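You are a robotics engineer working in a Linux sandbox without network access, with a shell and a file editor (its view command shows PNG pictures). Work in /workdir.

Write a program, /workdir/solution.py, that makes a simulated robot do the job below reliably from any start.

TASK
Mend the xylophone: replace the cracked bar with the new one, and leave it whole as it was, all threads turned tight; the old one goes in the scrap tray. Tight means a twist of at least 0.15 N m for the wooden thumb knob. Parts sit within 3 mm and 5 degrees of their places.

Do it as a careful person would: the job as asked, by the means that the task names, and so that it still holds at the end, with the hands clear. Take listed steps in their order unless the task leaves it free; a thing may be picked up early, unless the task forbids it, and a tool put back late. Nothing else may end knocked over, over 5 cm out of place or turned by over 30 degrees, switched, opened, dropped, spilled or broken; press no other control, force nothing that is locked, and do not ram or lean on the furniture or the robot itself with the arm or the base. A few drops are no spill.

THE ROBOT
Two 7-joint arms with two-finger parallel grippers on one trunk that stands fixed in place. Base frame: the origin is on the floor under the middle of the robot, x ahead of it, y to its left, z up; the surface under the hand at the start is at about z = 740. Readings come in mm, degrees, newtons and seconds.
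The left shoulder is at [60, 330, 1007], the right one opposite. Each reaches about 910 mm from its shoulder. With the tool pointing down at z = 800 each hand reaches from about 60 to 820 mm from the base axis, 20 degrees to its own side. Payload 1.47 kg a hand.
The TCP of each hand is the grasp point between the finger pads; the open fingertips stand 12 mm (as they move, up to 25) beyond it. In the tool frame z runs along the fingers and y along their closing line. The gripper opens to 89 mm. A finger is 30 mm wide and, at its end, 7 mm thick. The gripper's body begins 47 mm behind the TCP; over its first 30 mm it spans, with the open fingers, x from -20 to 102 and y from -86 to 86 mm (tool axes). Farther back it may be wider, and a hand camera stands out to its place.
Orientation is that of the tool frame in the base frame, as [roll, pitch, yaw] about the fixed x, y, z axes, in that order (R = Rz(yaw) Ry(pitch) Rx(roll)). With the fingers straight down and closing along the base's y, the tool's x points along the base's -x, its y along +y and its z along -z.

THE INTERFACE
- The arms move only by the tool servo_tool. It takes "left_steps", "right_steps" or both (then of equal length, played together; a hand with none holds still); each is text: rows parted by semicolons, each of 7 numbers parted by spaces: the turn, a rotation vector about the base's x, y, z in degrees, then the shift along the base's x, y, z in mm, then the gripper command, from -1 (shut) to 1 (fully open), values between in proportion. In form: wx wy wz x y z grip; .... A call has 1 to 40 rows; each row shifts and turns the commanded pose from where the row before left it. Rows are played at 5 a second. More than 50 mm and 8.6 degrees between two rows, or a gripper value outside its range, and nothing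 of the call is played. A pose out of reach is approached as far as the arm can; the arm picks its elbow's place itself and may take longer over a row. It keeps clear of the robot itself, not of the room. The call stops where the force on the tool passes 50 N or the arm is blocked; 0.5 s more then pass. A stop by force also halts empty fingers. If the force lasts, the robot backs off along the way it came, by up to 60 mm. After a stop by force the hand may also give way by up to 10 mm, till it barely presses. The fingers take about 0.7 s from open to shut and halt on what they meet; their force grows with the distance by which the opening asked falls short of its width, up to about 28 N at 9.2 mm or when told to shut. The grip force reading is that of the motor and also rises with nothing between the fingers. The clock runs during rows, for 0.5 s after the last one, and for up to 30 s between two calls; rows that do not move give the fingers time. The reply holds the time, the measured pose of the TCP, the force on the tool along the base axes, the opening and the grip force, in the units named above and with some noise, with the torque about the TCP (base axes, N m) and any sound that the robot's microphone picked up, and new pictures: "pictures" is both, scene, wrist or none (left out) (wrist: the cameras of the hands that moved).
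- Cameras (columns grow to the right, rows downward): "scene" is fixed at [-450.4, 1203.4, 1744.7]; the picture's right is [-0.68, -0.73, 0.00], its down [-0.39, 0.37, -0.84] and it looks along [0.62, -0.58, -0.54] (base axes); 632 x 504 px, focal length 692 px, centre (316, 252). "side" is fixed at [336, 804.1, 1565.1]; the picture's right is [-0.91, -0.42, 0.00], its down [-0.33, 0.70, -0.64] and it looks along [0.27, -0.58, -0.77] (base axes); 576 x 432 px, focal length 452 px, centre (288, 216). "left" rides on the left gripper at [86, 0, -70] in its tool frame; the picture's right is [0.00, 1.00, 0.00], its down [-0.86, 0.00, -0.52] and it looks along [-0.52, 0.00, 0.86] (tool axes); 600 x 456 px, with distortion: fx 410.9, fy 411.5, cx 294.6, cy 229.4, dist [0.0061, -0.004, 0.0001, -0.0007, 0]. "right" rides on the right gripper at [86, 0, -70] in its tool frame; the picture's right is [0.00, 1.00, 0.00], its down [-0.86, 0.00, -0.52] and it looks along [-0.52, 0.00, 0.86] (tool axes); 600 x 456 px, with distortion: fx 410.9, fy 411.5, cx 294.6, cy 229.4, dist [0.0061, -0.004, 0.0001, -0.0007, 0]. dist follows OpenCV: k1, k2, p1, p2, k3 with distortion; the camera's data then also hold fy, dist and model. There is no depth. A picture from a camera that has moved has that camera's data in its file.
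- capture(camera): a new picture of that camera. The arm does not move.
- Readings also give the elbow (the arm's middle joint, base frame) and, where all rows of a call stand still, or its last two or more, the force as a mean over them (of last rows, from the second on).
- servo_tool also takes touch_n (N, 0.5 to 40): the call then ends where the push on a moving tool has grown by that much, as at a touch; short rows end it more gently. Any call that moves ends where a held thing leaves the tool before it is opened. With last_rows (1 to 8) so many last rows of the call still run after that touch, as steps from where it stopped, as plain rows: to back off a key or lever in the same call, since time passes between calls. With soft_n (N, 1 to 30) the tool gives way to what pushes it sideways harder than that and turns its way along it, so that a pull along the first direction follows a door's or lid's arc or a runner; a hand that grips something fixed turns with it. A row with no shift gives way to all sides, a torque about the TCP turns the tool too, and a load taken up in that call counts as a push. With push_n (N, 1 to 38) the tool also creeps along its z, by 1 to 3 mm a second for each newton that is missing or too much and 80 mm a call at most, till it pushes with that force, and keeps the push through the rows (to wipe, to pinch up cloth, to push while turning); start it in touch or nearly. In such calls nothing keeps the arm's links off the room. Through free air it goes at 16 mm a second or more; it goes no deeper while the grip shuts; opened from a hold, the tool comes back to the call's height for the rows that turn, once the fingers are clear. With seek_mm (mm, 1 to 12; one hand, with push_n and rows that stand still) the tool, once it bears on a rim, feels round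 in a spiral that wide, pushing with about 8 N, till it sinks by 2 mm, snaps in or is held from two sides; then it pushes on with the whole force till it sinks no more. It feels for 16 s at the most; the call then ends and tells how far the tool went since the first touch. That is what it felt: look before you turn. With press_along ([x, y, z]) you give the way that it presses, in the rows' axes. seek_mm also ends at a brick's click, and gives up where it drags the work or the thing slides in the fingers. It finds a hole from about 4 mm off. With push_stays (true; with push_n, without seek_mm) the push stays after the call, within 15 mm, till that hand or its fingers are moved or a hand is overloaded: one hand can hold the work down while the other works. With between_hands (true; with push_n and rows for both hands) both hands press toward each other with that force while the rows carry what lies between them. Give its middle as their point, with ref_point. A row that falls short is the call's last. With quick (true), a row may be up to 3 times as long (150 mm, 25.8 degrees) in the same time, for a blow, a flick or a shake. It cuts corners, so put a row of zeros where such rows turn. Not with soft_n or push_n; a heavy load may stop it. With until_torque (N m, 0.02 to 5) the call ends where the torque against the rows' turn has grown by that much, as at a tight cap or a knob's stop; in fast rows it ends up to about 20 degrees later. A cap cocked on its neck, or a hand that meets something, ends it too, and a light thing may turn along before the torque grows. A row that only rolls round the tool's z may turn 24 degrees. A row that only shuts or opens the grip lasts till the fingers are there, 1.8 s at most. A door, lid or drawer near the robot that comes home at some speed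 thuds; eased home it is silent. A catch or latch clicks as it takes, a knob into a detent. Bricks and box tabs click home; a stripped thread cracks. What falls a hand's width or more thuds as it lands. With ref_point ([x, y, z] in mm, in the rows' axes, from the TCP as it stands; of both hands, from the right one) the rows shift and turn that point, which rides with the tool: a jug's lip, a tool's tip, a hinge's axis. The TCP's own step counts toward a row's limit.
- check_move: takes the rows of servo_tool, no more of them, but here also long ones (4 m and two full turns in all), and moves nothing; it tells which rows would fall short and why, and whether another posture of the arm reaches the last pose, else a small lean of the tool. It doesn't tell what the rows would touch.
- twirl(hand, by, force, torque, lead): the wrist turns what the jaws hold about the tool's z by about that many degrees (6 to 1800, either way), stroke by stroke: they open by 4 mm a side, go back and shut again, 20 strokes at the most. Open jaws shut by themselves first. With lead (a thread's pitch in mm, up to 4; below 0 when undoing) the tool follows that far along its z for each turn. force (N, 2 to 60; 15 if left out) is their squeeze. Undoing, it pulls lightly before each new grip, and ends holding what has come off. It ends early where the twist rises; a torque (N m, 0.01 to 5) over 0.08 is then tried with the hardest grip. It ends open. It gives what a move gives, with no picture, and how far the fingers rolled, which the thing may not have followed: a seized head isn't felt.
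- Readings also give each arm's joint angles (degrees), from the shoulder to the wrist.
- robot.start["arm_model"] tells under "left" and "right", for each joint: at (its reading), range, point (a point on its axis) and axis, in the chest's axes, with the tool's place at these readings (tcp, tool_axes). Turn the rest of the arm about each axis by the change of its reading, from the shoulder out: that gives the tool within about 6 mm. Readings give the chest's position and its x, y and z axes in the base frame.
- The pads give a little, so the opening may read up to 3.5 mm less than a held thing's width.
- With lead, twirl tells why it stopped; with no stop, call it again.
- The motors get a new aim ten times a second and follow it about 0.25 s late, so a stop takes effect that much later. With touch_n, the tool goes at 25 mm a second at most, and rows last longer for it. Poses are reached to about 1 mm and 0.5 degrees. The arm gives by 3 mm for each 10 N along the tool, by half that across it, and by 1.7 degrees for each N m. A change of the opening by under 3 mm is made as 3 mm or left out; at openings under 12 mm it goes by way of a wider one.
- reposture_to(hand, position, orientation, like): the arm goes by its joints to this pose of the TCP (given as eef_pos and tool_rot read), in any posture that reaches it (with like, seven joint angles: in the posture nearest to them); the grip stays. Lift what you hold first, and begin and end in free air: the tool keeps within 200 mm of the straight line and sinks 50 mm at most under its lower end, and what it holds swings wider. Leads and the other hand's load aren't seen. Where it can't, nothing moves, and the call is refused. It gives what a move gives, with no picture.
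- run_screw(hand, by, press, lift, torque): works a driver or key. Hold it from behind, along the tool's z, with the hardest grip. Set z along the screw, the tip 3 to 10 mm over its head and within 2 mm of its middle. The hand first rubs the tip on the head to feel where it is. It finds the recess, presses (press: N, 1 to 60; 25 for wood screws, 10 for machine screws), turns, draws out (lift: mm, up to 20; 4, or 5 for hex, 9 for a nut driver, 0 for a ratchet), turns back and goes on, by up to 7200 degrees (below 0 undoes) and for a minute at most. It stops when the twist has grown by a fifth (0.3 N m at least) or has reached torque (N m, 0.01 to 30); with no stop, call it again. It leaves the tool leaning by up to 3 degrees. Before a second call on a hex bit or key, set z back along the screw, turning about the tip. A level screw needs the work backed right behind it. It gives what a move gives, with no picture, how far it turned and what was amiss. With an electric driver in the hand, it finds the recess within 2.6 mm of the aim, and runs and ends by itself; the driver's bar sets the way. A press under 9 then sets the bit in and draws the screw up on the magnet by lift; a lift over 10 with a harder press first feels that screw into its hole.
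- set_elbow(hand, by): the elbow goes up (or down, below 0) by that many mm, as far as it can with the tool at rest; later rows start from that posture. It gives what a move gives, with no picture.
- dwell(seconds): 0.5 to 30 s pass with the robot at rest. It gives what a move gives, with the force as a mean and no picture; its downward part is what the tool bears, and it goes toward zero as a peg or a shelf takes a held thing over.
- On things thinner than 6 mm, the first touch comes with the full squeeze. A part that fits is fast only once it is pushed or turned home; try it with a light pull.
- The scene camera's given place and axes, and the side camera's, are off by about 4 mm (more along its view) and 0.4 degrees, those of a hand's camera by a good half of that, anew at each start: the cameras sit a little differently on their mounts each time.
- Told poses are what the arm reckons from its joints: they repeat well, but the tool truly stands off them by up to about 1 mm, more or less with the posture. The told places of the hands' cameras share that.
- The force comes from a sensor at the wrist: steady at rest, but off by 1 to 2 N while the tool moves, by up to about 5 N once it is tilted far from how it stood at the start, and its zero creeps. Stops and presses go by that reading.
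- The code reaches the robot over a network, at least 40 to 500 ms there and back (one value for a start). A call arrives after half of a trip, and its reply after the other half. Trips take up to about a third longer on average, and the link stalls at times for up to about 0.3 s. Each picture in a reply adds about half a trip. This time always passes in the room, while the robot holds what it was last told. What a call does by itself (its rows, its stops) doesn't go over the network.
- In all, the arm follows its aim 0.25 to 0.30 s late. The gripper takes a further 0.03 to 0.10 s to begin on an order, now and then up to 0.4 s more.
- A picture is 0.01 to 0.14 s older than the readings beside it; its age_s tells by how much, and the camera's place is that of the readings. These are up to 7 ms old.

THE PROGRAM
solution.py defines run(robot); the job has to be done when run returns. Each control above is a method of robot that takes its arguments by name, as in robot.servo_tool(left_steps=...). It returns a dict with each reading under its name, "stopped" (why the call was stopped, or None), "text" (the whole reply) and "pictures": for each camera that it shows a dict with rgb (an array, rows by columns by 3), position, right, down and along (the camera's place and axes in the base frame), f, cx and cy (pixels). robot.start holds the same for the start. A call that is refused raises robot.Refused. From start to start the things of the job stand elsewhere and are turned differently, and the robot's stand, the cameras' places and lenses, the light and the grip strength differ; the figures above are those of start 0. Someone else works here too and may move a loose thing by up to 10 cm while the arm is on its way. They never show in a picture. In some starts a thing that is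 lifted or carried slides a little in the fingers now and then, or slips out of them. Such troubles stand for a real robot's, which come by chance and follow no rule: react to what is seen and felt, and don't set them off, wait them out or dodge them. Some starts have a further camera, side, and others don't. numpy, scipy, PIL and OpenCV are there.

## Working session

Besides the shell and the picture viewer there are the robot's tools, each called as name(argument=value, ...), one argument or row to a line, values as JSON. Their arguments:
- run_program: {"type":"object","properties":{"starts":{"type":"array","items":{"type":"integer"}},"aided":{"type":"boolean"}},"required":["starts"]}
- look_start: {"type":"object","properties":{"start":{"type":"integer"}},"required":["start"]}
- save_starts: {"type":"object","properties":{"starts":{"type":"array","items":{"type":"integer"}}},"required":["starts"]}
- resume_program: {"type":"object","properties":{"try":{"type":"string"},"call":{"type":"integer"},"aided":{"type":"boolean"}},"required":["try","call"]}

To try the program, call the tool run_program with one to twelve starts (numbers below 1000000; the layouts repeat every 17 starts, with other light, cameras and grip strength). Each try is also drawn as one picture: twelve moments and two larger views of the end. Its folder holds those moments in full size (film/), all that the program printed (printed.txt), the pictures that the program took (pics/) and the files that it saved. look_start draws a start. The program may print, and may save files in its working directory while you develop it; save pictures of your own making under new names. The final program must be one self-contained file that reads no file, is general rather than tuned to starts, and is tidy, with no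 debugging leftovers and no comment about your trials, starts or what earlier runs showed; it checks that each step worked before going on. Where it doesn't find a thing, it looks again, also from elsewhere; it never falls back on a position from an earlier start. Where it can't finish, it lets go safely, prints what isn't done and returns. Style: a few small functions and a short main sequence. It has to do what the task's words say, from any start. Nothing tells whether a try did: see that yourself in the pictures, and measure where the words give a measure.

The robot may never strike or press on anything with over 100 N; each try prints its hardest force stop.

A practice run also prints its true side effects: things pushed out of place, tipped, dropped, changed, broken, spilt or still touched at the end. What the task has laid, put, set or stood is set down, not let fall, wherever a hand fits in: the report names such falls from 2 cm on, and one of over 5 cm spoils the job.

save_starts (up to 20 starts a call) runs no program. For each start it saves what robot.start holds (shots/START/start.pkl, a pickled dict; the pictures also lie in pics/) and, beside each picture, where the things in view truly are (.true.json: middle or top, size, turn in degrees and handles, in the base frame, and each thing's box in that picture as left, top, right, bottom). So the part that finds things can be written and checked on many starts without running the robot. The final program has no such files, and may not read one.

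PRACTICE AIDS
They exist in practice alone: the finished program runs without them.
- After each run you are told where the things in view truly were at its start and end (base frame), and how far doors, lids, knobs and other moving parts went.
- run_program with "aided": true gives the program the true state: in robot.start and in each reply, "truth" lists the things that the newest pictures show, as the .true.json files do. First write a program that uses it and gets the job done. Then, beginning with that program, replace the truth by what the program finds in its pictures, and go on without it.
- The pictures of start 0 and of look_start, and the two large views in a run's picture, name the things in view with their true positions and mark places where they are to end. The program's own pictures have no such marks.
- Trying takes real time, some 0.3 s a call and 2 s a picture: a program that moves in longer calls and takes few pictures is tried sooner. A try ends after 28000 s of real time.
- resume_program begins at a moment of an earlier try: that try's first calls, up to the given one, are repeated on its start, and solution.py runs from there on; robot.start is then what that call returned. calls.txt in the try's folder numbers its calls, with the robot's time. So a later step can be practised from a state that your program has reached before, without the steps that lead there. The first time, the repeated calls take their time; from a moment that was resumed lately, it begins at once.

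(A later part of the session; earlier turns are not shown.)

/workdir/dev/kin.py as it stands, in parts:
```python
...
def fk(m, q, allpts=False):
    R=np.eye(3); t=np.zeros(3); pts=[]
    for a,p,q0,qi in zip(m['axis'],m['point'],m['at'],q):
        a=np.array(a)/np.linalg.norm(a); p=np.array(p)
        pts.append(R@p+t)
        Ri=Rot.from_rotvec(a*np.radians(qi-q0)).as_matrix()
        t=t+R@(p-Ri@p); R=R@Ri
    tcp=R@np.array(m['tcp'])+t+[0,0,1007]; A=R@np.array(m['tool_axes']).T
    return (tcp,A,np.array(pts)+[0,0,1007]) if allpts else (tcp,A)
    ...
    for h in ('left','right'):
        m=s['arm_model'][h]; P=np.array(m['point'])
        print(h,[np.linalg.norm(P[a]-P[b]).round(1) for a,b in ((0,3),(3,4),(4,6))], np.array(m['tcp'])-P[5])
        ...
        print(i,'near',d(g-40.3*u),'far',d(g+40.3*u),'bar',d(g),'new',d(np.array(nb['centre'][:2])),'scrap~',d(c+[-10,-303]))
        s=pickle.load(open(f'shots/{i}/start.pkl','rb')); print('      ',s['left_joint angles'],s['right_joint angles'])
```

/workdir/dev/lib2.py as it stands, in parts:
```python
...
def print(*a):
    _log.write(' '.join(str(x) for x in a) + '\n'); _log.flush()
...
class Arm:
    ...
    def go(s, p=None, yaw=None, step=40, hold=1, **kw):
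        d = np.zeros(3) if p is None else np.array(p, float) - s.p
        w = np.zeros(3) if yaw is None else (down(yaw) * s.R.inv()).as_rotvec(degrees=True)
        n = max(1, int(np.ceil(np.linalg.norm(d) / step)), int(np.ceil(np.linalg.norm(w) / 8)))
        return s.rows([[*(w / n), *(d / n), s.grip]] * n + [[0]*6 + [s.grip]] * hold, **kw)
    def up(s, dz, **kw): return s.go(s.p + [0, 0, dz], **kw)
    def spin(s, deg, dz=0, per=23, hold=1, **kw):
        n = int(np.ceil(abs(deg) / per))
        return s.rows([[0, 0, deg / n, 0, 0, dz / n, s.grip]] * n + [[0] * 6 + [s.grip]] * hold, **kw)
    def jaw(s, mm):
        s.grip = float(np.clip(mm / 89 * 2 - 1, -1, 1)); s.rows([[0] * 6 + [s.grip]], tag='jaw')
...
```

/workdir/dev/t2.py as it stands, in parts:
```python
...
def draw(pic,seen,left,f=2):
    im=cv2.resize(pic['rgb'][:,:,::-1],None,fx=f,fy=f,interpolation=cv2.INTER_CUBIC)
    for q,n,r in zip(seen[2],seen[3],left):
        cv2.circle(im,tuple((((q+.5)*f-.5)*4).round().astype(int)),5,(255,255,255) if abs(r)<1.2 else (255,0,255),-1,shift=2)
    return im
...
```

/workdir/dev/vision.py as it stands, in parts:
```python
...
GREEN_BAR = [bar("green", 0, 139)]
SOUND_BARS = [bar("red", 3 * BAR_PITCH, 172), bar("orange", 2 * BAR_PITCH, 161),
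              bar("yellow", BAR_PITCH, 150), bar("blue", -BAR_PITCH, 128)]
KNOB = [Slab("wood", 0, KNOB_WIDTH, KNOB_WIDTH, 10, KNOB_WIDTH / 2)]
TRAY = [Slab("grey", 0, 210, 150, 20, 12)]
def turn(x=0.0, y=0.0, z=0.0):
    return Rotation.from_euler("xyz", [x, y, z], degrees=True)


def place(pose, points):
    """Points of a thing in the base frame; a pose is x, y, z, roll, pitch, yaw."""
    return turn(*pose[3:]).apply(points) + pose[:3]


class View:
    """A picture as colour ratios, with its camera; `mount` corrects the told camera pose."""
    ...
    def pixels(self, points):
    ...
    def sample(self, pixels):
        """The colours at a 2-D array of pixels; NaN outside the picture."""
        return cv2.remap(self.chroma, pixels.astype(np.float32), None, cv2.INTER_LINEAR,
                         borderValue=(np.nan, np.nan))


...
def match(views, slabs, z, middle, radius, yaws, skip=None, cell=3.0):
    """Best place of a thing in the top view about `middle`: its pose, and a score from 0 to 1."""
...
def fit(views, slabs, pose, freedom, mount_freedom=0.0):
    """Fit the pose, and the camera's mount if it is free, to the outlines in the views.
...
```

```bash
cd /workdir; cat > dev/t3.py <<'E'
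import sys,pickle,glob,time; sys.path.insert(0,'dev')
from vision import *
from t2 import draw
from kin import truth
L=lambda f:pickle.load(open(f,'rb'))
M={}
for k in (1,2,3,9,11,13):
    D=[L(f'runs/005_start{k}/l{j}.pkl') for j in range(5)]
    x=[t for d in D for t in d['truth'] if 'xylo' in t['name']][0]
    g=np.array([*x['centre'][:2],776])+turn(z=x['yaw']+90).apply([0,-54,0]); G=np.array([*g,0,0,x['yaw']+90])
    q,M[k],n=fit([View(d['pic']) for d in D],SOUND_BARS+GREEN_BAR,G,[8,8,1,.1,.1,4],[3,3,3,.4,.4,.4]); off=q-G
    print(k,'xylo',off)
    for f in [f'runs/005_start{k}/n0.pkl',f'runs/005_start{k}/n1.pkl']+glob.glob(f'runs/010_start{k}/hover00.pkl')+glob.glob(f'runs/010_start{k}/after0.pkl'):
        d=L(f); t=[t for t in d['truth'] if 'new' in t['name']][0]; T=np.array([*t['centre'],0,0,t['yaw']+90]); v=View(d['pic'],M[k])
        p,sc=match([v],GREEN_BAR,762,d['pos'],130,np.arange(-90,90,4)); p[2]=758
        q,_,n=fit([v],GREEN_BAR,p,[8,8,10,.3,3,4]); print('   new',f[5:],round(sc,2),q-T,int(n))
    for f in (f'runs/005_start{k}/r0.pkl',f'runs/005_start{k}/r1.pkl'):
        d=L(f); v=View(d['pic']); p,sc=match([v],TRAY,757,d['pos'],150,np.arange(-90,90,5),cell=4.); p[2]=750
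        q,_,n=fit([v],TRAY,p,[10,10,1,.1,.1,5]); print('   tray',d['pos'],round(sc,2),p-[*x['centre'],0,0,0],q-[*x['centre'],0,0,0],int(n))
        if k==int(sys.argv[1]) and 'r0' in f: A=draw(d['pic'],fit.last[0][0],fit.last[1],1)
ims=[A]
for k in (1,2,3,9):
    for n_ in ('grip0','up0','over0','back0','up1','over1'):
        f=f'runs/010_start{k}/{n_}.pkl'
        if not glob.glob(f): continue
        d=L(f)
        if d['opening']<20: continue
        t=[t for t in d['truth'] if 'new' in t['name']]
        if not t: continue
        t=t[0];T=np.array([*t['centre'],0,0,t['yaw']+90]); v=View(d['pic'],M[k])
        yaw=Rotation.from_matrix(d['rot']).as_euler('xyz',degrees=True)[2]
        p=np.array([*(d['pos']-[0,0,20]),0,0,yaw])
        q,_,n=fit([v],GREEN_BAR,p,[5,5,5,.3,3,1]); print('held',f[5:],q-T,q-p,int(n),fit.last[2][12].round(2))
        if n_=='over0': ims.append(draw(d['pic'],fit.last[0][0],fit.last[1],1))
d=L('runs/007_start0/parked2.pkl'); v=View(d['pic']); p,sc=match([v],KNOB,752,d['pos'],100,[0],cell=1.5); p[2]=748
q,_,n=fit([v],KNOB,p,[4,4,.1,.1,.1,.1]); print(p,sc,q,n,[t['centre'] for t in d['truth'] if t['centre'][2]<760]); ims.append(draw(d['pic'],fit.last[0][0],fit.last[1],1))
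cv2.imwrite('dev/a.jpg',np.vstack([np.hstack(ims[:3]),np.hstack(ims[3:6])]))
E
python3 dev/t3.py 9
```

```text
1 xylo [-0.09 -1.51 -0.54  0.14 -0.15 -0.35]
   new 005_start1/n0.pkl 0.97 [-0.76 -0.96 -2.03 -0.03 -0.42  0.14] 352
   new 005_start1/n1.pkl 0.99 [-1.21 -0.77 -1.13  0.01 -0.63  0.16] 346
   new 010_start1/hover00.pkl 0.99 [-0.99 -1.04 -1.41  0.02 -0.68  0.14] 350
   new 010_start1/after0.pkl 0.97 [-0.88 -0.76 -1.68  0.02 -0.93 -0.15] 352
   tray [ 616.2 -252.2  960. ] 0.62 [ -31.8 -286.2  -15.     0.     0.    -5. ] [ -25.38 -285.12  -12.17    0.05    0.     -3.15] 430
   tray [ 635.5 -223.9  879.4] 0.67 [ -36.5 -285.9  -15.     0.     0.    -5. ] [ -25.64 -285.65  -11.27    0.08   -0.01   -3.2 ] 478
2 xylo [-0.27  0.45  0.24  0.21  0.04  0.02]
   new 005_start2/n0.pkl 0.96 [-1.32  0.   -0.95 -0.05 -0.03  0.38] 352
   new 005_start2/n1.pkl 0.98 [-1.48  0.12 -0.28  0.01 -0.32  0.41] 346
   new 010_start2/hover00.pkl 0.98 [-1.36  0.12 -0.56  0.01 -0.22  0.42] 352
   new 010_start2/after0.pkl 0.96 [-1.19  0.68 -0.87 -0.   -0.14  0.4 ] 352
   tray [ 545.1 -324.   959.7] 0.58 [ -23.9 -287.   -15.     0.     0.   -10. ] [ -23.57 -287.7   -13.64    0.01   -0.01   -9.54] 240
   tray [ 565.2 -296.   879.6] 0.67 [ -11.8 -291.   -15.     0.     0.   -10. ] [  -8.03 -290.72  -13.33    0.03   -0.04   -9.52] 436
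3 xylo [-0.66  0.05 -0.05  0.16  0.03  0.21]
   new 005_start3/n0.pkl 0.94 [-1.14  0.29 -1.02  0.   -0.43  0.45] 352
   new 005_start3/n1.pkl 0.96 [-1.7  -0.01 -1.23 -0.01 -0.46  0.4 ] 336
   new 010_start3/hover00.pkl 0.96 [-1.15  0.08 -0.91 -0.01 -0.55  0.43] 350
   new 010_start3/after0.pkl 0.95 [-1.12 -0.08 -0.71  0.01 -0.69  0.1 ] 352
   tray [ 577.5 -212.2  959.8] 0.61 [ -64.5 -281.2  -15.     0.     0.   -85. ] [ -61.87 -278.41  -15.      0.01    0.02  -82.96] 278
   tray [ 597.2 -186.   879.3] 0.55 [ -48.8 -303.   -15.     0.     0.    10. ] [ -32.58 -297.69  -14.97   -0.     -0.      7.1 ] 322
9 xylo [1.27 0.63 0.22 0.17 0.01 0.08]
   new 005_start9/n0.pkl 0.97 [ 0.82  1.57 -2.15  0.02  2.19  0.64] 352
   new 005_start9/n1.pkl 0.96 [-0.08 -0.25 -1.03  0.   -0.47  0.07] 336
   new 010_start9/hover00.pkl 0.96 [ 0.48  0.56 -0.91  0.01 -0.6   0.12] 350
   new 010_start9/after0.pkl 0.97 [ 0.35  0.99 -1.26  0.02 -0.4   0.58] 352
   tray [ 581.7 -217.5  960.3] 0.53 [  -7.3 -298.5  -15.     0.     0.     0. ] [  -1.76 -300.53  -10.26    0.04    0.03   -2.97] 376
   tray [ 600.8 -189.9  879.4] 0.61 [ -40.2 -306.9  -15.     0.     0.   -90. ] [ -38.72 -306.98  -15.01    0.     -0.    -92.9 ] 128
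11 xylo [-0.29 -1.46  0.03  0.06  0.02  0.01]
   new 005_start11/n0.pkl 0.96 [-0.66 -1.18 -1.83  0.05 -0.38  0.23] 352
   new 005_start11/n1.pkl 0.96 [-0.46 -1.32 -0.8   0.01 -0.9   0.24] 346
   tray [ 475.6 -251.3  959.6] 0.58 [ -55.4 -337.3  -15.     0.     0.   -90. ] [ -49.99 -346.11  -14.93    0.01   -0.01  -86.12] 282
   tray [ 495.2 -224.9  880.5] 0.6 [ -31.8 -318.9  -15.     0.     0.     5. ] [ -18.53 -316.9    -9.86   -0.01    0.02    3.9 ] 464
13 xylo [-0.11  0.77 -0.74  0.32  0.07 -0.13]
   new 005_start13/n0.pkl 0.93 [-1.16  0.19 -2.55 -0.06  0.41 -0.06] 348
   new 005_start13/n1.pkl 0.95 [-1.78  0.34 -1.7  -0.01 -0.37 -0.06] 338
   tray [ 651.  -145.1  960.7] 0.56 [ -16.  -317.1  -15.     0.     0.     5. ] [ -10.29 -316.56  -10.73    0.02    0.01    4.87] 316
   tray [ 670.8 -118.5  879.7] 0.59 [ -24.2 -318.5  -15.     0.     0.     5. ] [ -10.87 -316.74   -9.56    0.01   -0.04    4.89] 332
held 010_start1/grip0.pkl [-2.66 -1.24 -0.66  0.01 -0.39 -0.74] [-2.96  0.06  0.04  0.01 -0.39  0.06] 222 -0.09
held 010_start1/up0.pkl [ 0.08 -1.4  -1.87  0.01  0.31 -0.7 ] [-0.82 -0.3  -1.37  0.01  0.31 -0.  ] 236 0.03
held 010_start1/over0.pkl [-0.03 -1.3   0.26 -0.03 -1.17 -0.01] [ 0.37  0.5  -2.84 -0.03 -1.17 -0.01] 264 -0.25
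held 010_start1/back0.pkl [ 0.1  -1.57 -1.18 -0.03 -0.24 -0.16] [-0.3  -0.97 -5.18 -0.03 -0.24 -0.06] 256 0.03
held 010_start2/grip0.pkl [-2.06  0.05  0.31  0.   -0.08  0.23] [-1.56  0.55 -0.09  0.   -0.08  0.53] 238 -0.09
held 010_start2/up0.pkl [-1.77  0.51  0.42  0.    0.61  0.27] [-1.37  0.61 -0.28  0.    0.61  0.47] 220 -0.09
held 010_start2/over0.pkl [-1.67  0.1   1.27  0.   -0.08  0.39] [-1.07  0.8   0.57  0.   -0.08  0.49] 196 -0.04
held 010_start2/back0.pkl [-1.44 -0.06  0.18  0.    1.09 -0.22] [-1.44  0.64  0.08  0.    1.09  0.48] 220 -0.08
held 010_start2/up1.pkl [-1.87  0.34 -0.23  0.    0.62  0.38] [-2.47  0.74  0.47  0.    0.62  0.08] 230 -0.07
held 010_start2/over1.pkl [-2.44 -0.01  1.03  0.01 -0.12 -0.11] [-1.94  0.69  0.93  0.01 -0.12  0.09] 192 -0.03
held 010_start3/grip0.pkl [-2.32  0.46  0.31  0.   -0.09  0.43] [-2.62  0.06 -0.39  0.   -0.09  0.13] 206 -0.09
held 010_start3/up0.pkl [-0.02 -0.47 -0.62 -0.    0.5   0.43] [-0.52 -0.07 -1.32 -0.    0.5   0.13] 228 0.04
held 010_start3/over0.pkl [-0.11  0.31  0.79  0.01 -0.63 -0.42] [-0.11  0.31 -0.51  0.01 -0.63  0.18] 216 -0.02
held 010_start3/back0.pkl [-0.44 -0.45 -0.24  0.    0.89  0.24] [-0.74 -0.55 -1.24  0.    0.89  0.14] 226 0.04
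held 010_start3/up1.pkl [-0.76 -0.47 -0.46  0.    0.52  0.05] [-0.76  0.33 -0.66  0.    0.52  0.25] 226 0.07
held 010_start3/over1.pkl [ 0.22 -0.5  -0.    0.   -0.99  0.23] [-0.28  0.2   0.7   0.   -0.99  0.23] 206 0.01
held 010_start9/grip0.pkl [-0.26  0.03 -0.   -0.   -0.34  0.11] [-0.16 -0.57 -0.6  -0.   -0.34  0.21] 226 -0.07
held 010_start9/up0.pkl [ 1.26  0.56 -0.65  0.    0.24  0.14] [ 1.66  1.06 -1.65  0.    0.24  0.24] 254 0.04
held 010_start9/over0.pkl [ 2.06  0.47  0.5  -0.02 -0.86  0.44] [ 2.76  0.17  0.7  -0.02 -0.86  0.24] 204 0.0
held 010_start9/back0.pkl [ 1.38  0.95 -0.21 -0.    0.1   0.61] [ 1.58  0.45 -1.41 -0.    0.1   0.21] 268 0.03
held 010_start9/up1.pkl [-0.71  0.03 -0.08  0.    0.17  0.51] [-1.41 -0.67 -0.38  0.    0.17  0.61] 238 -0.08
held 010_start9/over1.pkl [ 2.46  0.15  0.89  0.01 -0.74  0.48] [ 2.16  0.45  0.49  0.01 -0.74  0.68] 202 0.0
[516.7 230.  748.    0.    0.    0. ] 0.9902487 [514.96 231.51 748.     0.     0.    -0.  ] 68.0 [[647.0, 558.0, 758.0], [511.0, 230.0, 748.0], [508.0, 170.0, 748.0]]
```

View /workdir/dev/a.jpg

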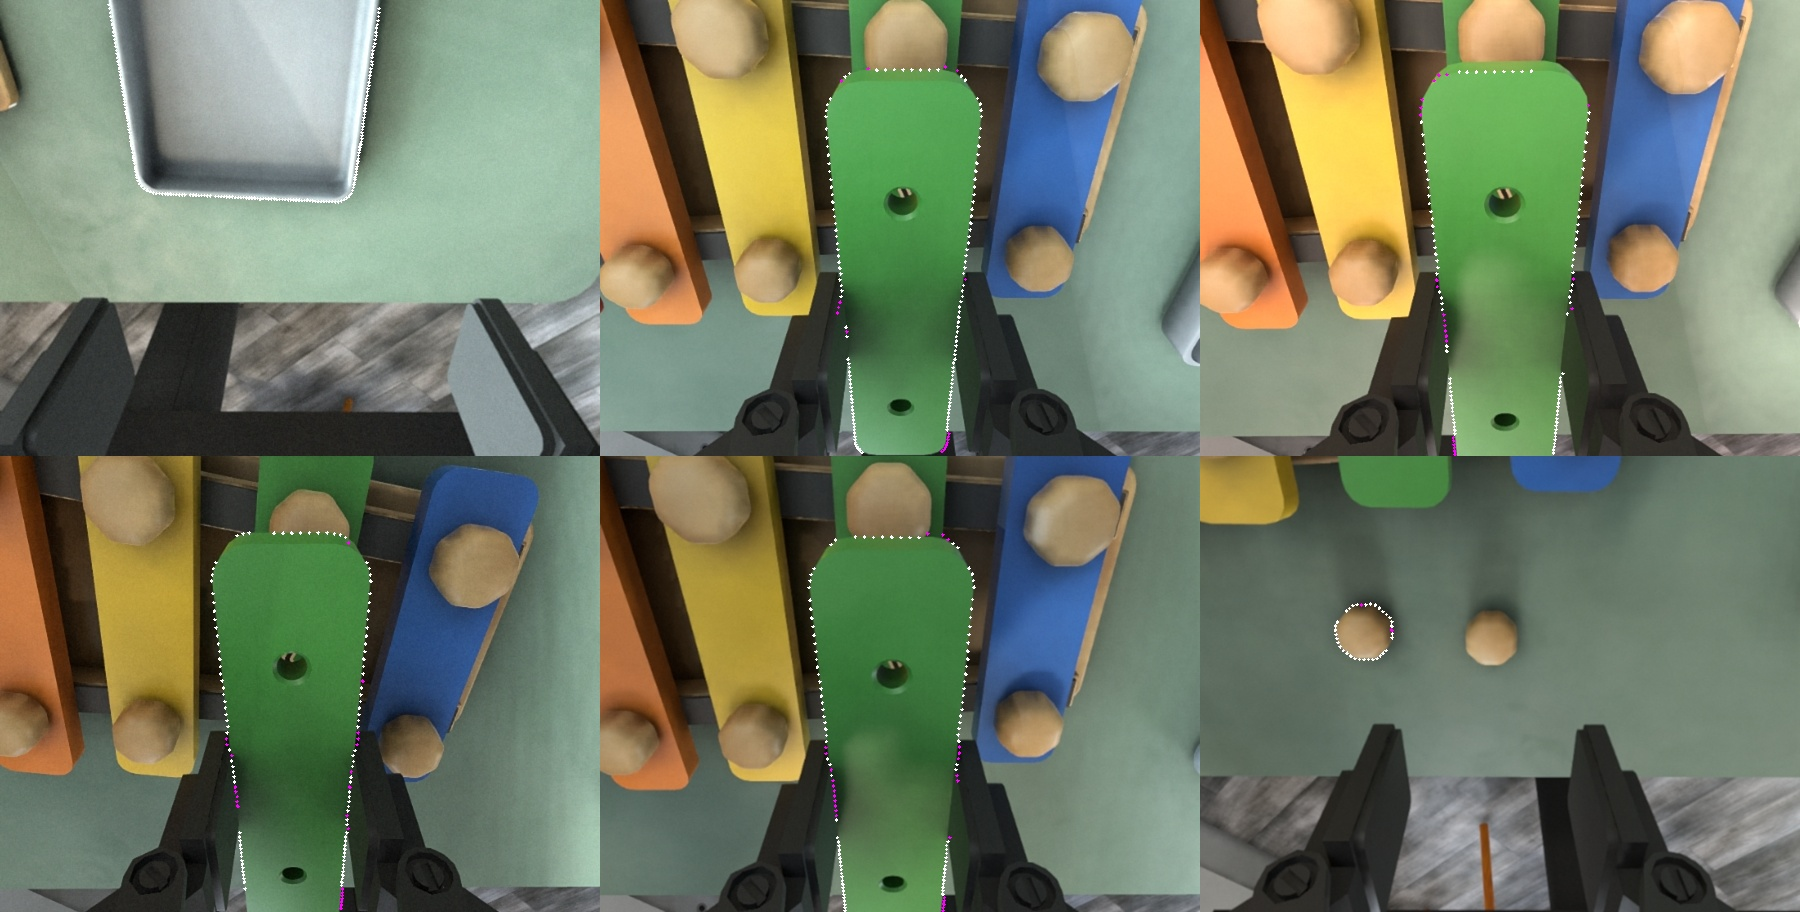

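```bash
cd /workdir; cat > dev/t4.py <<'E'
import sys,pickle,glob,time; sys.path.insert(0,'dev')
from vision import *
L=lambda f:pickle.load(open(f,'rb'))
rows=[]
for k,n_ in ((1,'over0'),(2,'over0'),(3,'up0'),(9,'over1'),(4,'over0'),(5,'up0'),(6,'over0'),(7,'over0'),(8,'up0'),(10,'over0')):
    d=L(f'runs/010_start{k}/{n_}.pkl'); v=View(d['pic'])
    yaw=Rotation.from_matrix(d['rot']).as_euler('xyz',degrees=True)[2]
    p=np.array([*(d['pos']-[0,0,20]),0,0,yaw])
    q,_,n=fit([v],GREEN_BAR,p,[5,5,5,.3,3,1])
    col=[]
    for sx in (40.3,-40.3):
        g=np.moveaxis(np.mgrid[-8:8:.1,-8:8:.1],0,-1)
        P=np.dstack([g+[sx,0],np.full(g.shape[:2],6)])
        uv=v.pixels(place(q,P.reshape(-1,3)).reshape(P.shape))
        col.append(cv2.remap(d['pic']['rgb'][:,:,::-1],uv.astype(np.float32),None,cv2.INTER_CUBIC))
        c=v.sample(uv); col.append(cv2.cvtColor(np.clip(np.nan_to_num(-c.sum(-1))*200,0,255).astype(np.uint8),cv2.COLOR_GRAY2BGR))
    rows.append(np.vstack(col))
cv2.imwrite('dev/a.jpg',np.hstack(rows))
E
python3 dev/t4.py
```

```text
(no output)
```

View /workdir/dev/a.jpg

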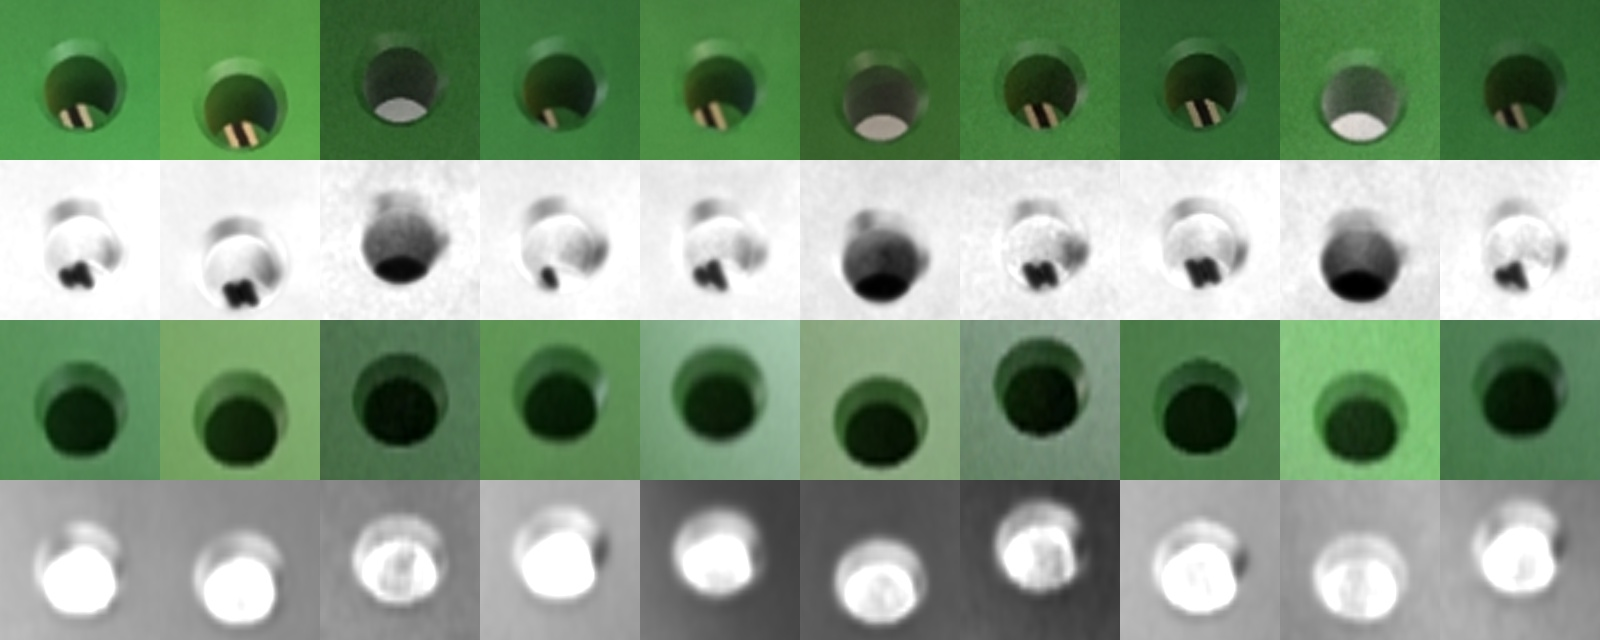

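```bash
cd /workdir; cat > dev/t5.py <<'E'
import sys,pickle,glob,time; sys.path.insert(0,'dev')
from vision import *
from t2 import draw
L=lambda f:pickle.load(open(f,'rb'))
k=3
D=[L(f'runs/005_start{k}/l{j}.pkl') for j in range(5)]
x=[t for d in D for t in d['truth'] if 'xylo' in t['name']][0]
g=np.array([*x['centre'][:2],776])+turn(z=x['yaw']+90).apply([0,-54,0]); G=np.array([*g,0,0,x['yaw']+90])
q,M,n=fit([View(d['pic']) for d in D],SOUND_BARS+GREEN_BAR,G,[8,8,1,.1,.1,4],[3,3,3,.4,.4,.4])
out=[]
for f in ('hover00','up0'):
    d=L(f'runs/010_start3/{f}.pkl'); v=View(d['pic'],M); print(d['opening'])
    z,y=np.mgrid[-40:30:.125,-60:60:.125]
    P=np.dstack([np.full(y.shape,15.),y,z])@d['rot'].T+d['pos']
    im=cv2.remap(d['pic']['rgb'][:,:,::-1],v.pixels(P).astype(np.float32),None,cv2.INTER_CUBIC)
    im=(255*(im/255.)**.55).astype(np.uint8)
    for a in range(-60,61,10): cv2.line(im,((a+60)*8,0),((a+60)*8,560),(0,0,255)); cv2.putText(im,str(a),((a+60)*8,552),0,.45,(0,0,255))
    for a in range(-40,31,10): cv2.line(im,(0,(a+40)*8),(960,(a+40)*8),(0,0,255)); cv2.putText(im,str(a),(0,(a+40)*8),0,.45,(0,0,255))
    out.append(im)
cv2.imwrite('dev/a.jpg',np.hstack(out))
for i in (0,1,5,9,13):
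    s=L(f'shots/{i}/start.pkl'); print(s['chest position'])
    for h in ('left','right'):
        m=s['arm_model'][h]; print(h,m['point'][0],m['point'][1],m['range'][6],np.dot(m['axis'][6],m['tool_axes'][2]),np.linalg.norm(np.subtract(m['tcp'],m['point'][5])),np.linalg.norm(np.subtract(m['tcp'],m['point'][4])),np.linalg.norm(np.subtract(m['tcp'],m['point'][6])))
print(m)
E
python3 dev/t5.py; python3 dev/kin.py | head -4
```

```text
54.9
34.1
[-0.2, 0.2, 1006.8]
left [60.0, 330.0, 0.0] [60.0, 330.0, 0.0] [-175.0, 175.0] -1.00000085 258.1706993444453 258.1706993444453 149.80003337783342
right [60.0, -330.0, 0.0] [60.0, -330.0, 0.0] [-175.0, 175.0] 1.00000409 258.26678067455754 258.26678067455754 149.80030040023286
[-0.1, 0.1, 1007.0]
left [60.0, 330.0, 0.0] [60.0, 330.0, 0.0] [-175.0, 175.0] -1.0000002 258.1624875926012 258.1624875926012 149.8
right [60.0, -330.0, 0.0] [60.0, -330.0, 0.0] [-175.0, 175.0] 1.00000032 258.3065426968508 258.3065426968508 149.8
[-0.0, -0.2, 1007.0]
left [60.0, 330.0, 0.0] [60.0, 330.0, 0.0] [-175.0, 175.0] -1.00000482 258.2898178403477 258.2898178403477 149.8004339112541
right [60.0, -330.0, 0.0] [60.0, -330.0, 0.0] [-175.0, 175.0] 1.00000025 258.29196658045714 258.29196658045714 149.80006675565934
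[-0.1, -0.0, 1007.0]
left [60.0, 330.0, 0.0] [60.0, 330.0, 0.0] [-175.0, 175.0] -1.00000808 258.25797180338884 258.25797180338884 149.80066755525488
right [60.0, -330.0, 0.0] [60.0, -330.0, 0.0] [-175.0, 175.0] 1.00000008 258.3307569764003 258.3307569764003 149.79999999999998
[-0.1, -0.0, 1006.9]
left [60.0, 330.0, 0.0] [60.0, 330.0, 0.0] [-175.0, 175.0] -1.0000493 258.19688224298915 258.19688224298915 149.8034712548411
right [60.0, -330.0, 0.0] [60.0, -330.0, 0.0] [-175.0, 175.0] 1.00000313 258.1601053609949 258.1601053609949 149.80016688909262
{'at': [26.42, -3.85, 4.12, 114.31, 0.32, 69.44, -149.54], 'range': [[-175.0, 175.0], [-116.0, 118.0], [-175.0, 175.0], [-3.0, 181.0], [-175.0, 175.0], [-95.0, 178.0], [-175.0, 175.0]], 'point': [[60.0, -330.0, 0.0], [60.0, -330.0, 0.0], [42.4, -338.8, 292.3], [87.5, -312.1, 295.9], [387.3, -135.5, 248.7], [387.3, -135.5, 248.7], [453.0, -96.9, 151.9]], 'axis': [[0.0, 0.0, 1.0], [-0.445, 0.8955, 0.0], [-0.0602, -0.0299, 0.9977], [-0.508, 0.8613, -0.0048], [0.8078, 0.4745, -0.3496], [-0.5063, 0.8623, 0.0005], [0.0012, 0.0013, -1.0]], 'slides': [False, False, False, False, False, False, False], 'tcp': [453.1, -96.7, 2.1], 'tool_axes': [[-1.0, 0.0006, -0.0012], [0.0006, 1.0, 0.0013], [0.0012, 0.0013, -1.0]]}
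left [np.float64(297.6), np.float64(351.2), np.float64(123.2)] [  67.1   35.9 -246.7]
-3 632.4; 0 636.0; 5 640.9; 10 644.7; 15 647.3; 20 648.6; 25 648.7; 30 647.6; 40 641.7; 50 630.9; 60 615.4; 
right [np.float64(297.7), np.float64(351.1), np.float64(123.3)] [  57.8   50.  -246.7]
-3 632.4; 0 636.0; 5 641.0; 10 644.7; 15 647.3; 20 648.6; 25 648.7; 30 647.6; 40 641.7; 50 630.9; 60 615.3; 
```

View /workdir/dev/a.jpg

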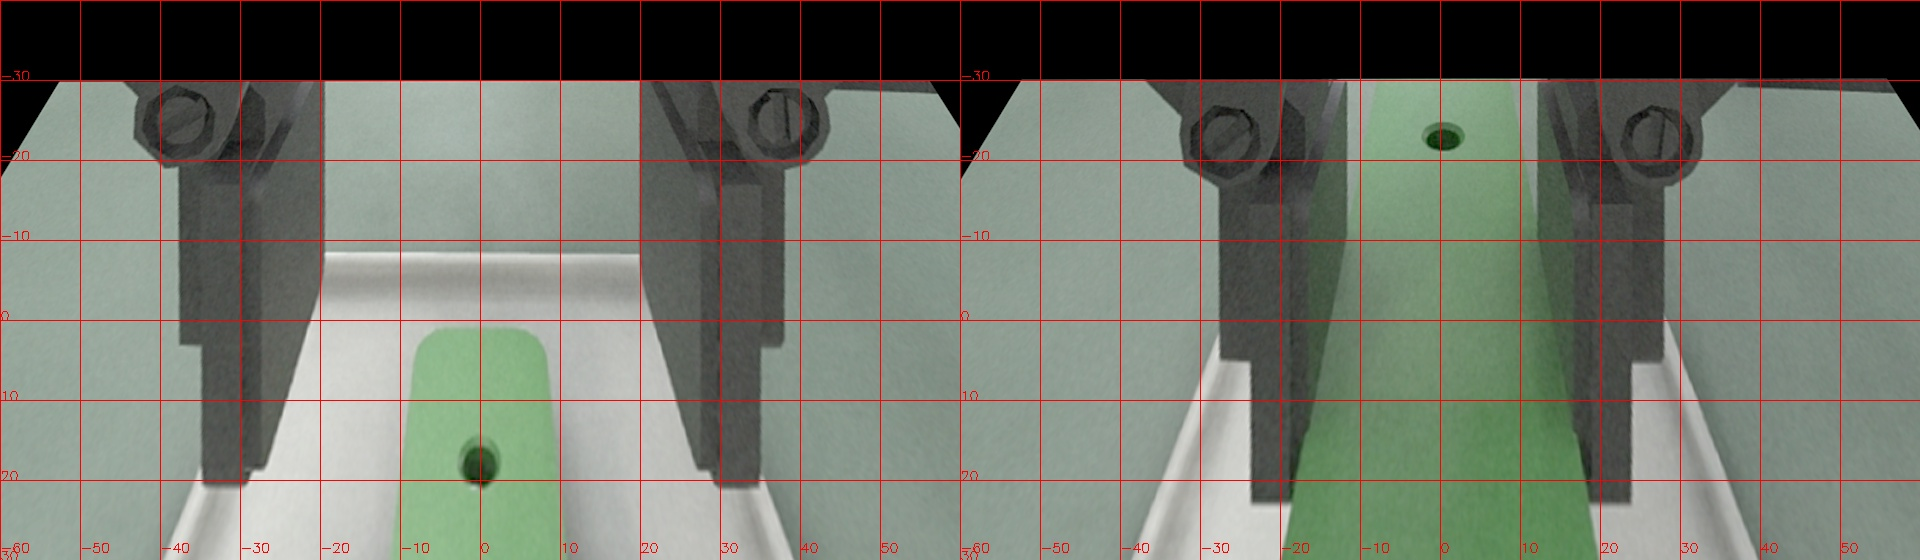

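```bash
cd /workdir; cat > dev/e11.py <<'E'
def sync(A): A.p, A.R = A.pos, A.rot
def run(robot):
    L = Arm(robot, 'left'); R = Arm(robot, 'right')
    T = {t['name']: t for t in robot.start['truth']}
    c = np.array(T['toy xylophone']['centre'])
    R.go([350, -400, 1000])
    L.spin(-180 * np.sign(L.last['left_joint angles'][6]), per=8)
    sync(L); L.go([c[0], c[1] - 54, 850], 0)
    for op in (38, 42, 46, 50):
        L.jaw(op); sync(L); L.go([c[0], c[1] - 54, 815], 0); L.go([c[0], c[1] - 54, 775], step=3, touch_n=3, hold=0, tag=f'PROBE{op}'); L.go([c[0], c[1] - 54, 830])
    for op in (25, 34, 42):
        L.jaw(op); sync(L); L.go([c[0] - 140, c[1] - 54, 830], 0); L.go([c[0] - 140, c[1] - 54, 775]); L.go([c[0] - 140, c[1] - 54, 755], step=1, touch_n=2, hold=0, tag=f'TABLE{op}'); L.up(30)
    L.go([c[0] - 140, c[1] - 54, 850])
    sync(L); L.go([c[0], c[1] - 54, 850], 0); L.jaw(40)
    for yaw in (0, 45, 90):
        sync(L); L.go([c[0] - 40.3, c[1] - 54, 850], yaw); L.go([c[0] - 40.3, c[1] - 54, 815]); L.go([c[0] - 40.3, c[1] - 54, 795], step=1, touch_n=2, hold=0, tag=f'KNOB{yaw}'); L.up(40)
E
cat dev/lib2.py dev/e11.py > solution.py; grep -n -i "stopped" runs/00[67]_start0/log.txt | cut -c1-220 | head
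```

```text
runs/007_start0/log.txt:5:park 192.4 pos [510.7 230.  769.3] err [0.7 0.  9.3] rot [-179.5, -0.2, 0.0] F [0.  0.3 0.1] T [-0.04  0.01  0.  ] op 24.8 stopped in row 6 (left hand): the force on the tool changed by as much 
runs/007_start0/log.txt:58:park 312.3 pos [509.5 169.8 770.1] err [-0.5 -0.2 10.1] rot [179.8, -0.1, 0.2] F [0.  0.3 0.5] T [-0.04  0.01  0.01] op 24.8 stopped in row 7 (left hand): the force on the tool changed by as mu
runs/007_start0/log.txt:63: 323.3 pos [640.  200.7 797.9] err [-0.4  0.4  5.9] rot [180.0, 0.2, -0.1] F [0.  0.1 0.6] T [0.02 0.02 0.02] op 48.0 stopped in row 3 (left hand): the force on the tool changed by as much as w
runs/007_start0/log.txt:71:scrap 340.1 pos [623.5 -40.2 772.3] err [ 0.5 -0.2 12.3] rot [180.0, 0.1, -0.1] F [-0.2  0.3  0.4] T [-0.06 -0.03  0.01] op 34.0 stopped in row 9 (left hand): the force on the tool changed by a
runs/007_start0/log.txt:85:insert 371.3 pos [640.3 199.9 792.7] err [-0.1 -0.4  6.7] rot [179.9, 0.2, 0.1] F [-0.4  0.4  0.5] T [-0.03 -0.04  0.02] op 34.0 stopped in row 17 (left hand): the force on the tool changed by 
```

run_program(
  starts=[0],
  aided=true,
)

```text
start 0: the program ran to its end; ended at 99 s after 49 calls; force stops 0; side effects: none; picture: runs/012_start0/film.png
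truly, at the start (base frame, mm): toy xylophone middle [641.0, 255.0, 765.0], turned -90.0 degrees; red bar middle [641.0, 363.0, 776.0], turned -90.0 degrees; orange bar middle [641.0, 309.0, 776.0], turned -90.0 degrees; yellow bar middle [641.0, 255.0, 776.0], turned -90.0 degrees; new bar middle [647.0, 558.0, 758.0], turned -98.0 degrees; blue bar middle [641.0, 147.0, 776.0], turned -90.0 degrees; wooden thumb knob middle [591.0, 363.0, 790.0], turned -90.0 degrees; wooden thumb knob middle [690.0, 363.0, 790.0], turned -90.0 degrees; wooden thumb knob middle [594.0, 309.0, 790.0], turned -90.0 degrees; wooden thumb knob middle [687.0, 309.0, 790.0], turned -90.0 degrees; wooden thumb knob middle [597.0, 255.0, 790.0], turned -90.0 degrees; wooden thumb knob middle [684.0, 255.0, 790.0], turned -90.0 degrees; wooden thumb knob middle [600.0, 201.0, 790.0], turned -90.0 degrees; wooden thumb knob middle [681.0, 201.0, 790.0], turned -90.0 degrees; wooden thumb knob middle [603.0, 147.0, 790.0], turned -90.0 degrees; wooden thumb knob middle [678.0, 147.0, 790.0], turned -90.0 degrees
truly, at the end (base frame, mm): toy xylophone middle [641.0, 255.0, 765.0], turned -90.0 degrees; red bar middle [641.0, 363.0, 776.0], turned -90.0 degrees; orange bar middle [641.0, 309.0, 776.0], turned -90.0 degrees; yellow bar middle [641.0, 255.0, 776.0], turned -90.0 degrees; new bar middle [647.0, 558.0, 758.0], turned -98.0 degrees; blue bar middle [641.0, 147.0, 776.0], turned -90.0 degrees; wooden thumb knob middle [591.0, 363.0, 790.0], turned -90.0 degrees; wooden thumb knob middle [690.0, 363.0, 790.0], turned -90.0 degrees; wooden thumb knob middle [594.0, 309.0, 790.0], turned -90.0 degrees; wooden thumb knob middle [687.0, 309.0, 790.0], turned -90.0 degrees; wooden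 thumb knob middle [597.0, 255.0, 790.0], turned -90.0 degrees; wooden thumb knob middle [684.0, 255.0, 790.0], turned -90.0 degrees; wooden thumb knob middle [600.0, 201.0, 790.0], turned -90.0 degrees; wooden thumb knob middle [681.0, 201.0, 790.0], turned -90.0 degrees; wooden thumb knob middle [603.0, 147.0, 790.0], turned -90.0 degrees; wooden thumb knob middle [678.0, 147.0, 790.0], turned -90.0 degrees
```

```bash
cd /workdir; grep -E "PROBE|TABLE|KNOB" runs/012_start0/log.txt | sed -e 's/  */ /g' | cut -c1-170
```

```text
PROBE38 19.1 pos [641. 201.8 778.8] err [0. 0.8 3.8] rot [-180.0, 0.0, 0.0] F [-0.2 0.2 0.3] T [-0.02 0. 0.01] op 37.7 stopped in row 14 (left hand): the force on the too
PROBE42 27.0 pos [640.9 200.7 778.6] err [-0.1 -0.3 3.6] rot [-179.8, 0.2, 0.0] F [0. 0.2 0.4] T [-0.03 -0.03 0.01] op 41.6 stopped in row 14 (left hand): the force on th
PROBE46 33.5 pos [641.4 200.9 797.8] err [ 0.4 -0.1 22.8] rot [179.8, 0.1, 0.0] F [0. 0.4 0.1] T [-0.06 0.01 0. ] op 45.6 stopped in row 8 (left hand): the force on the t
PROBE50 39.8 pos [641.5 200.4 797.5] err [ 0.5 -0.6 22.5] rot [179.9, 0.1, 0.0] F [-0.3 0.2 0.4] T [-0.02 -0.01 0.02] op 49.6 stopped in row 8 (left hand): the force on t
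TABLE25 49.3 pos [501.6 200.1 765.7] err [ 0.6 -0.9 10.7] rot [-179.8, -0.1, 0.0] F [0.2 0.1 0.3] T [-0.03 0. 0. ] op 24.8 stopped in row 11 (left hand): the force on the
TABLE34 58.3 pos [501.8 200.9 765. ] err [ 0.8 -0.1 10. ] rot [179.9, 0.1, 0.0] F [-0.1 0.1 0. ] T [-0.01 -0.02 0. ] op 33.6 stopped in row 12 (left hand): the force on t
TABLE42 67.3 pos [501.1 200.6 764.4] err [ 0.1 -0.4 9.4] rot [-180.0, -0.2, 0.0] F [0.1 0.2 0.2] T [-0.03 0. 0.01] op 41.6 stopped in row 13 (left hand): the force on the
KNOB0 81.5 pos [600.5 201.1 794.6] err [-0.2 0.1 -0.4] rot [-180.0, 0.1, 0.1] F [0.2 0.5 0.1] T [-0.06 0. 0. ] op 38.8 stopped in row 20 (left hand): the force on the too
KNOB45 89.7 pos [601. 201.2 806.7] err [ 0.3 0.2 11.7] rot [180.0, -0.1, 44.7] F [0. 0.3 0.2] T [-0.04 0.01 0. ] op 38.8 stopped in row 11 (left hand): the force on the t
KNOB90 97.8 pos [600.4 201.2 806.9] err [-0.3 0.2 11.9] rot [180.0, 0.0, 90.0] F [0. 0.2 0.2] T [-0.01 0.02 0.01] op 38.8 stopped in row 10 (left hand): the force on the 
```

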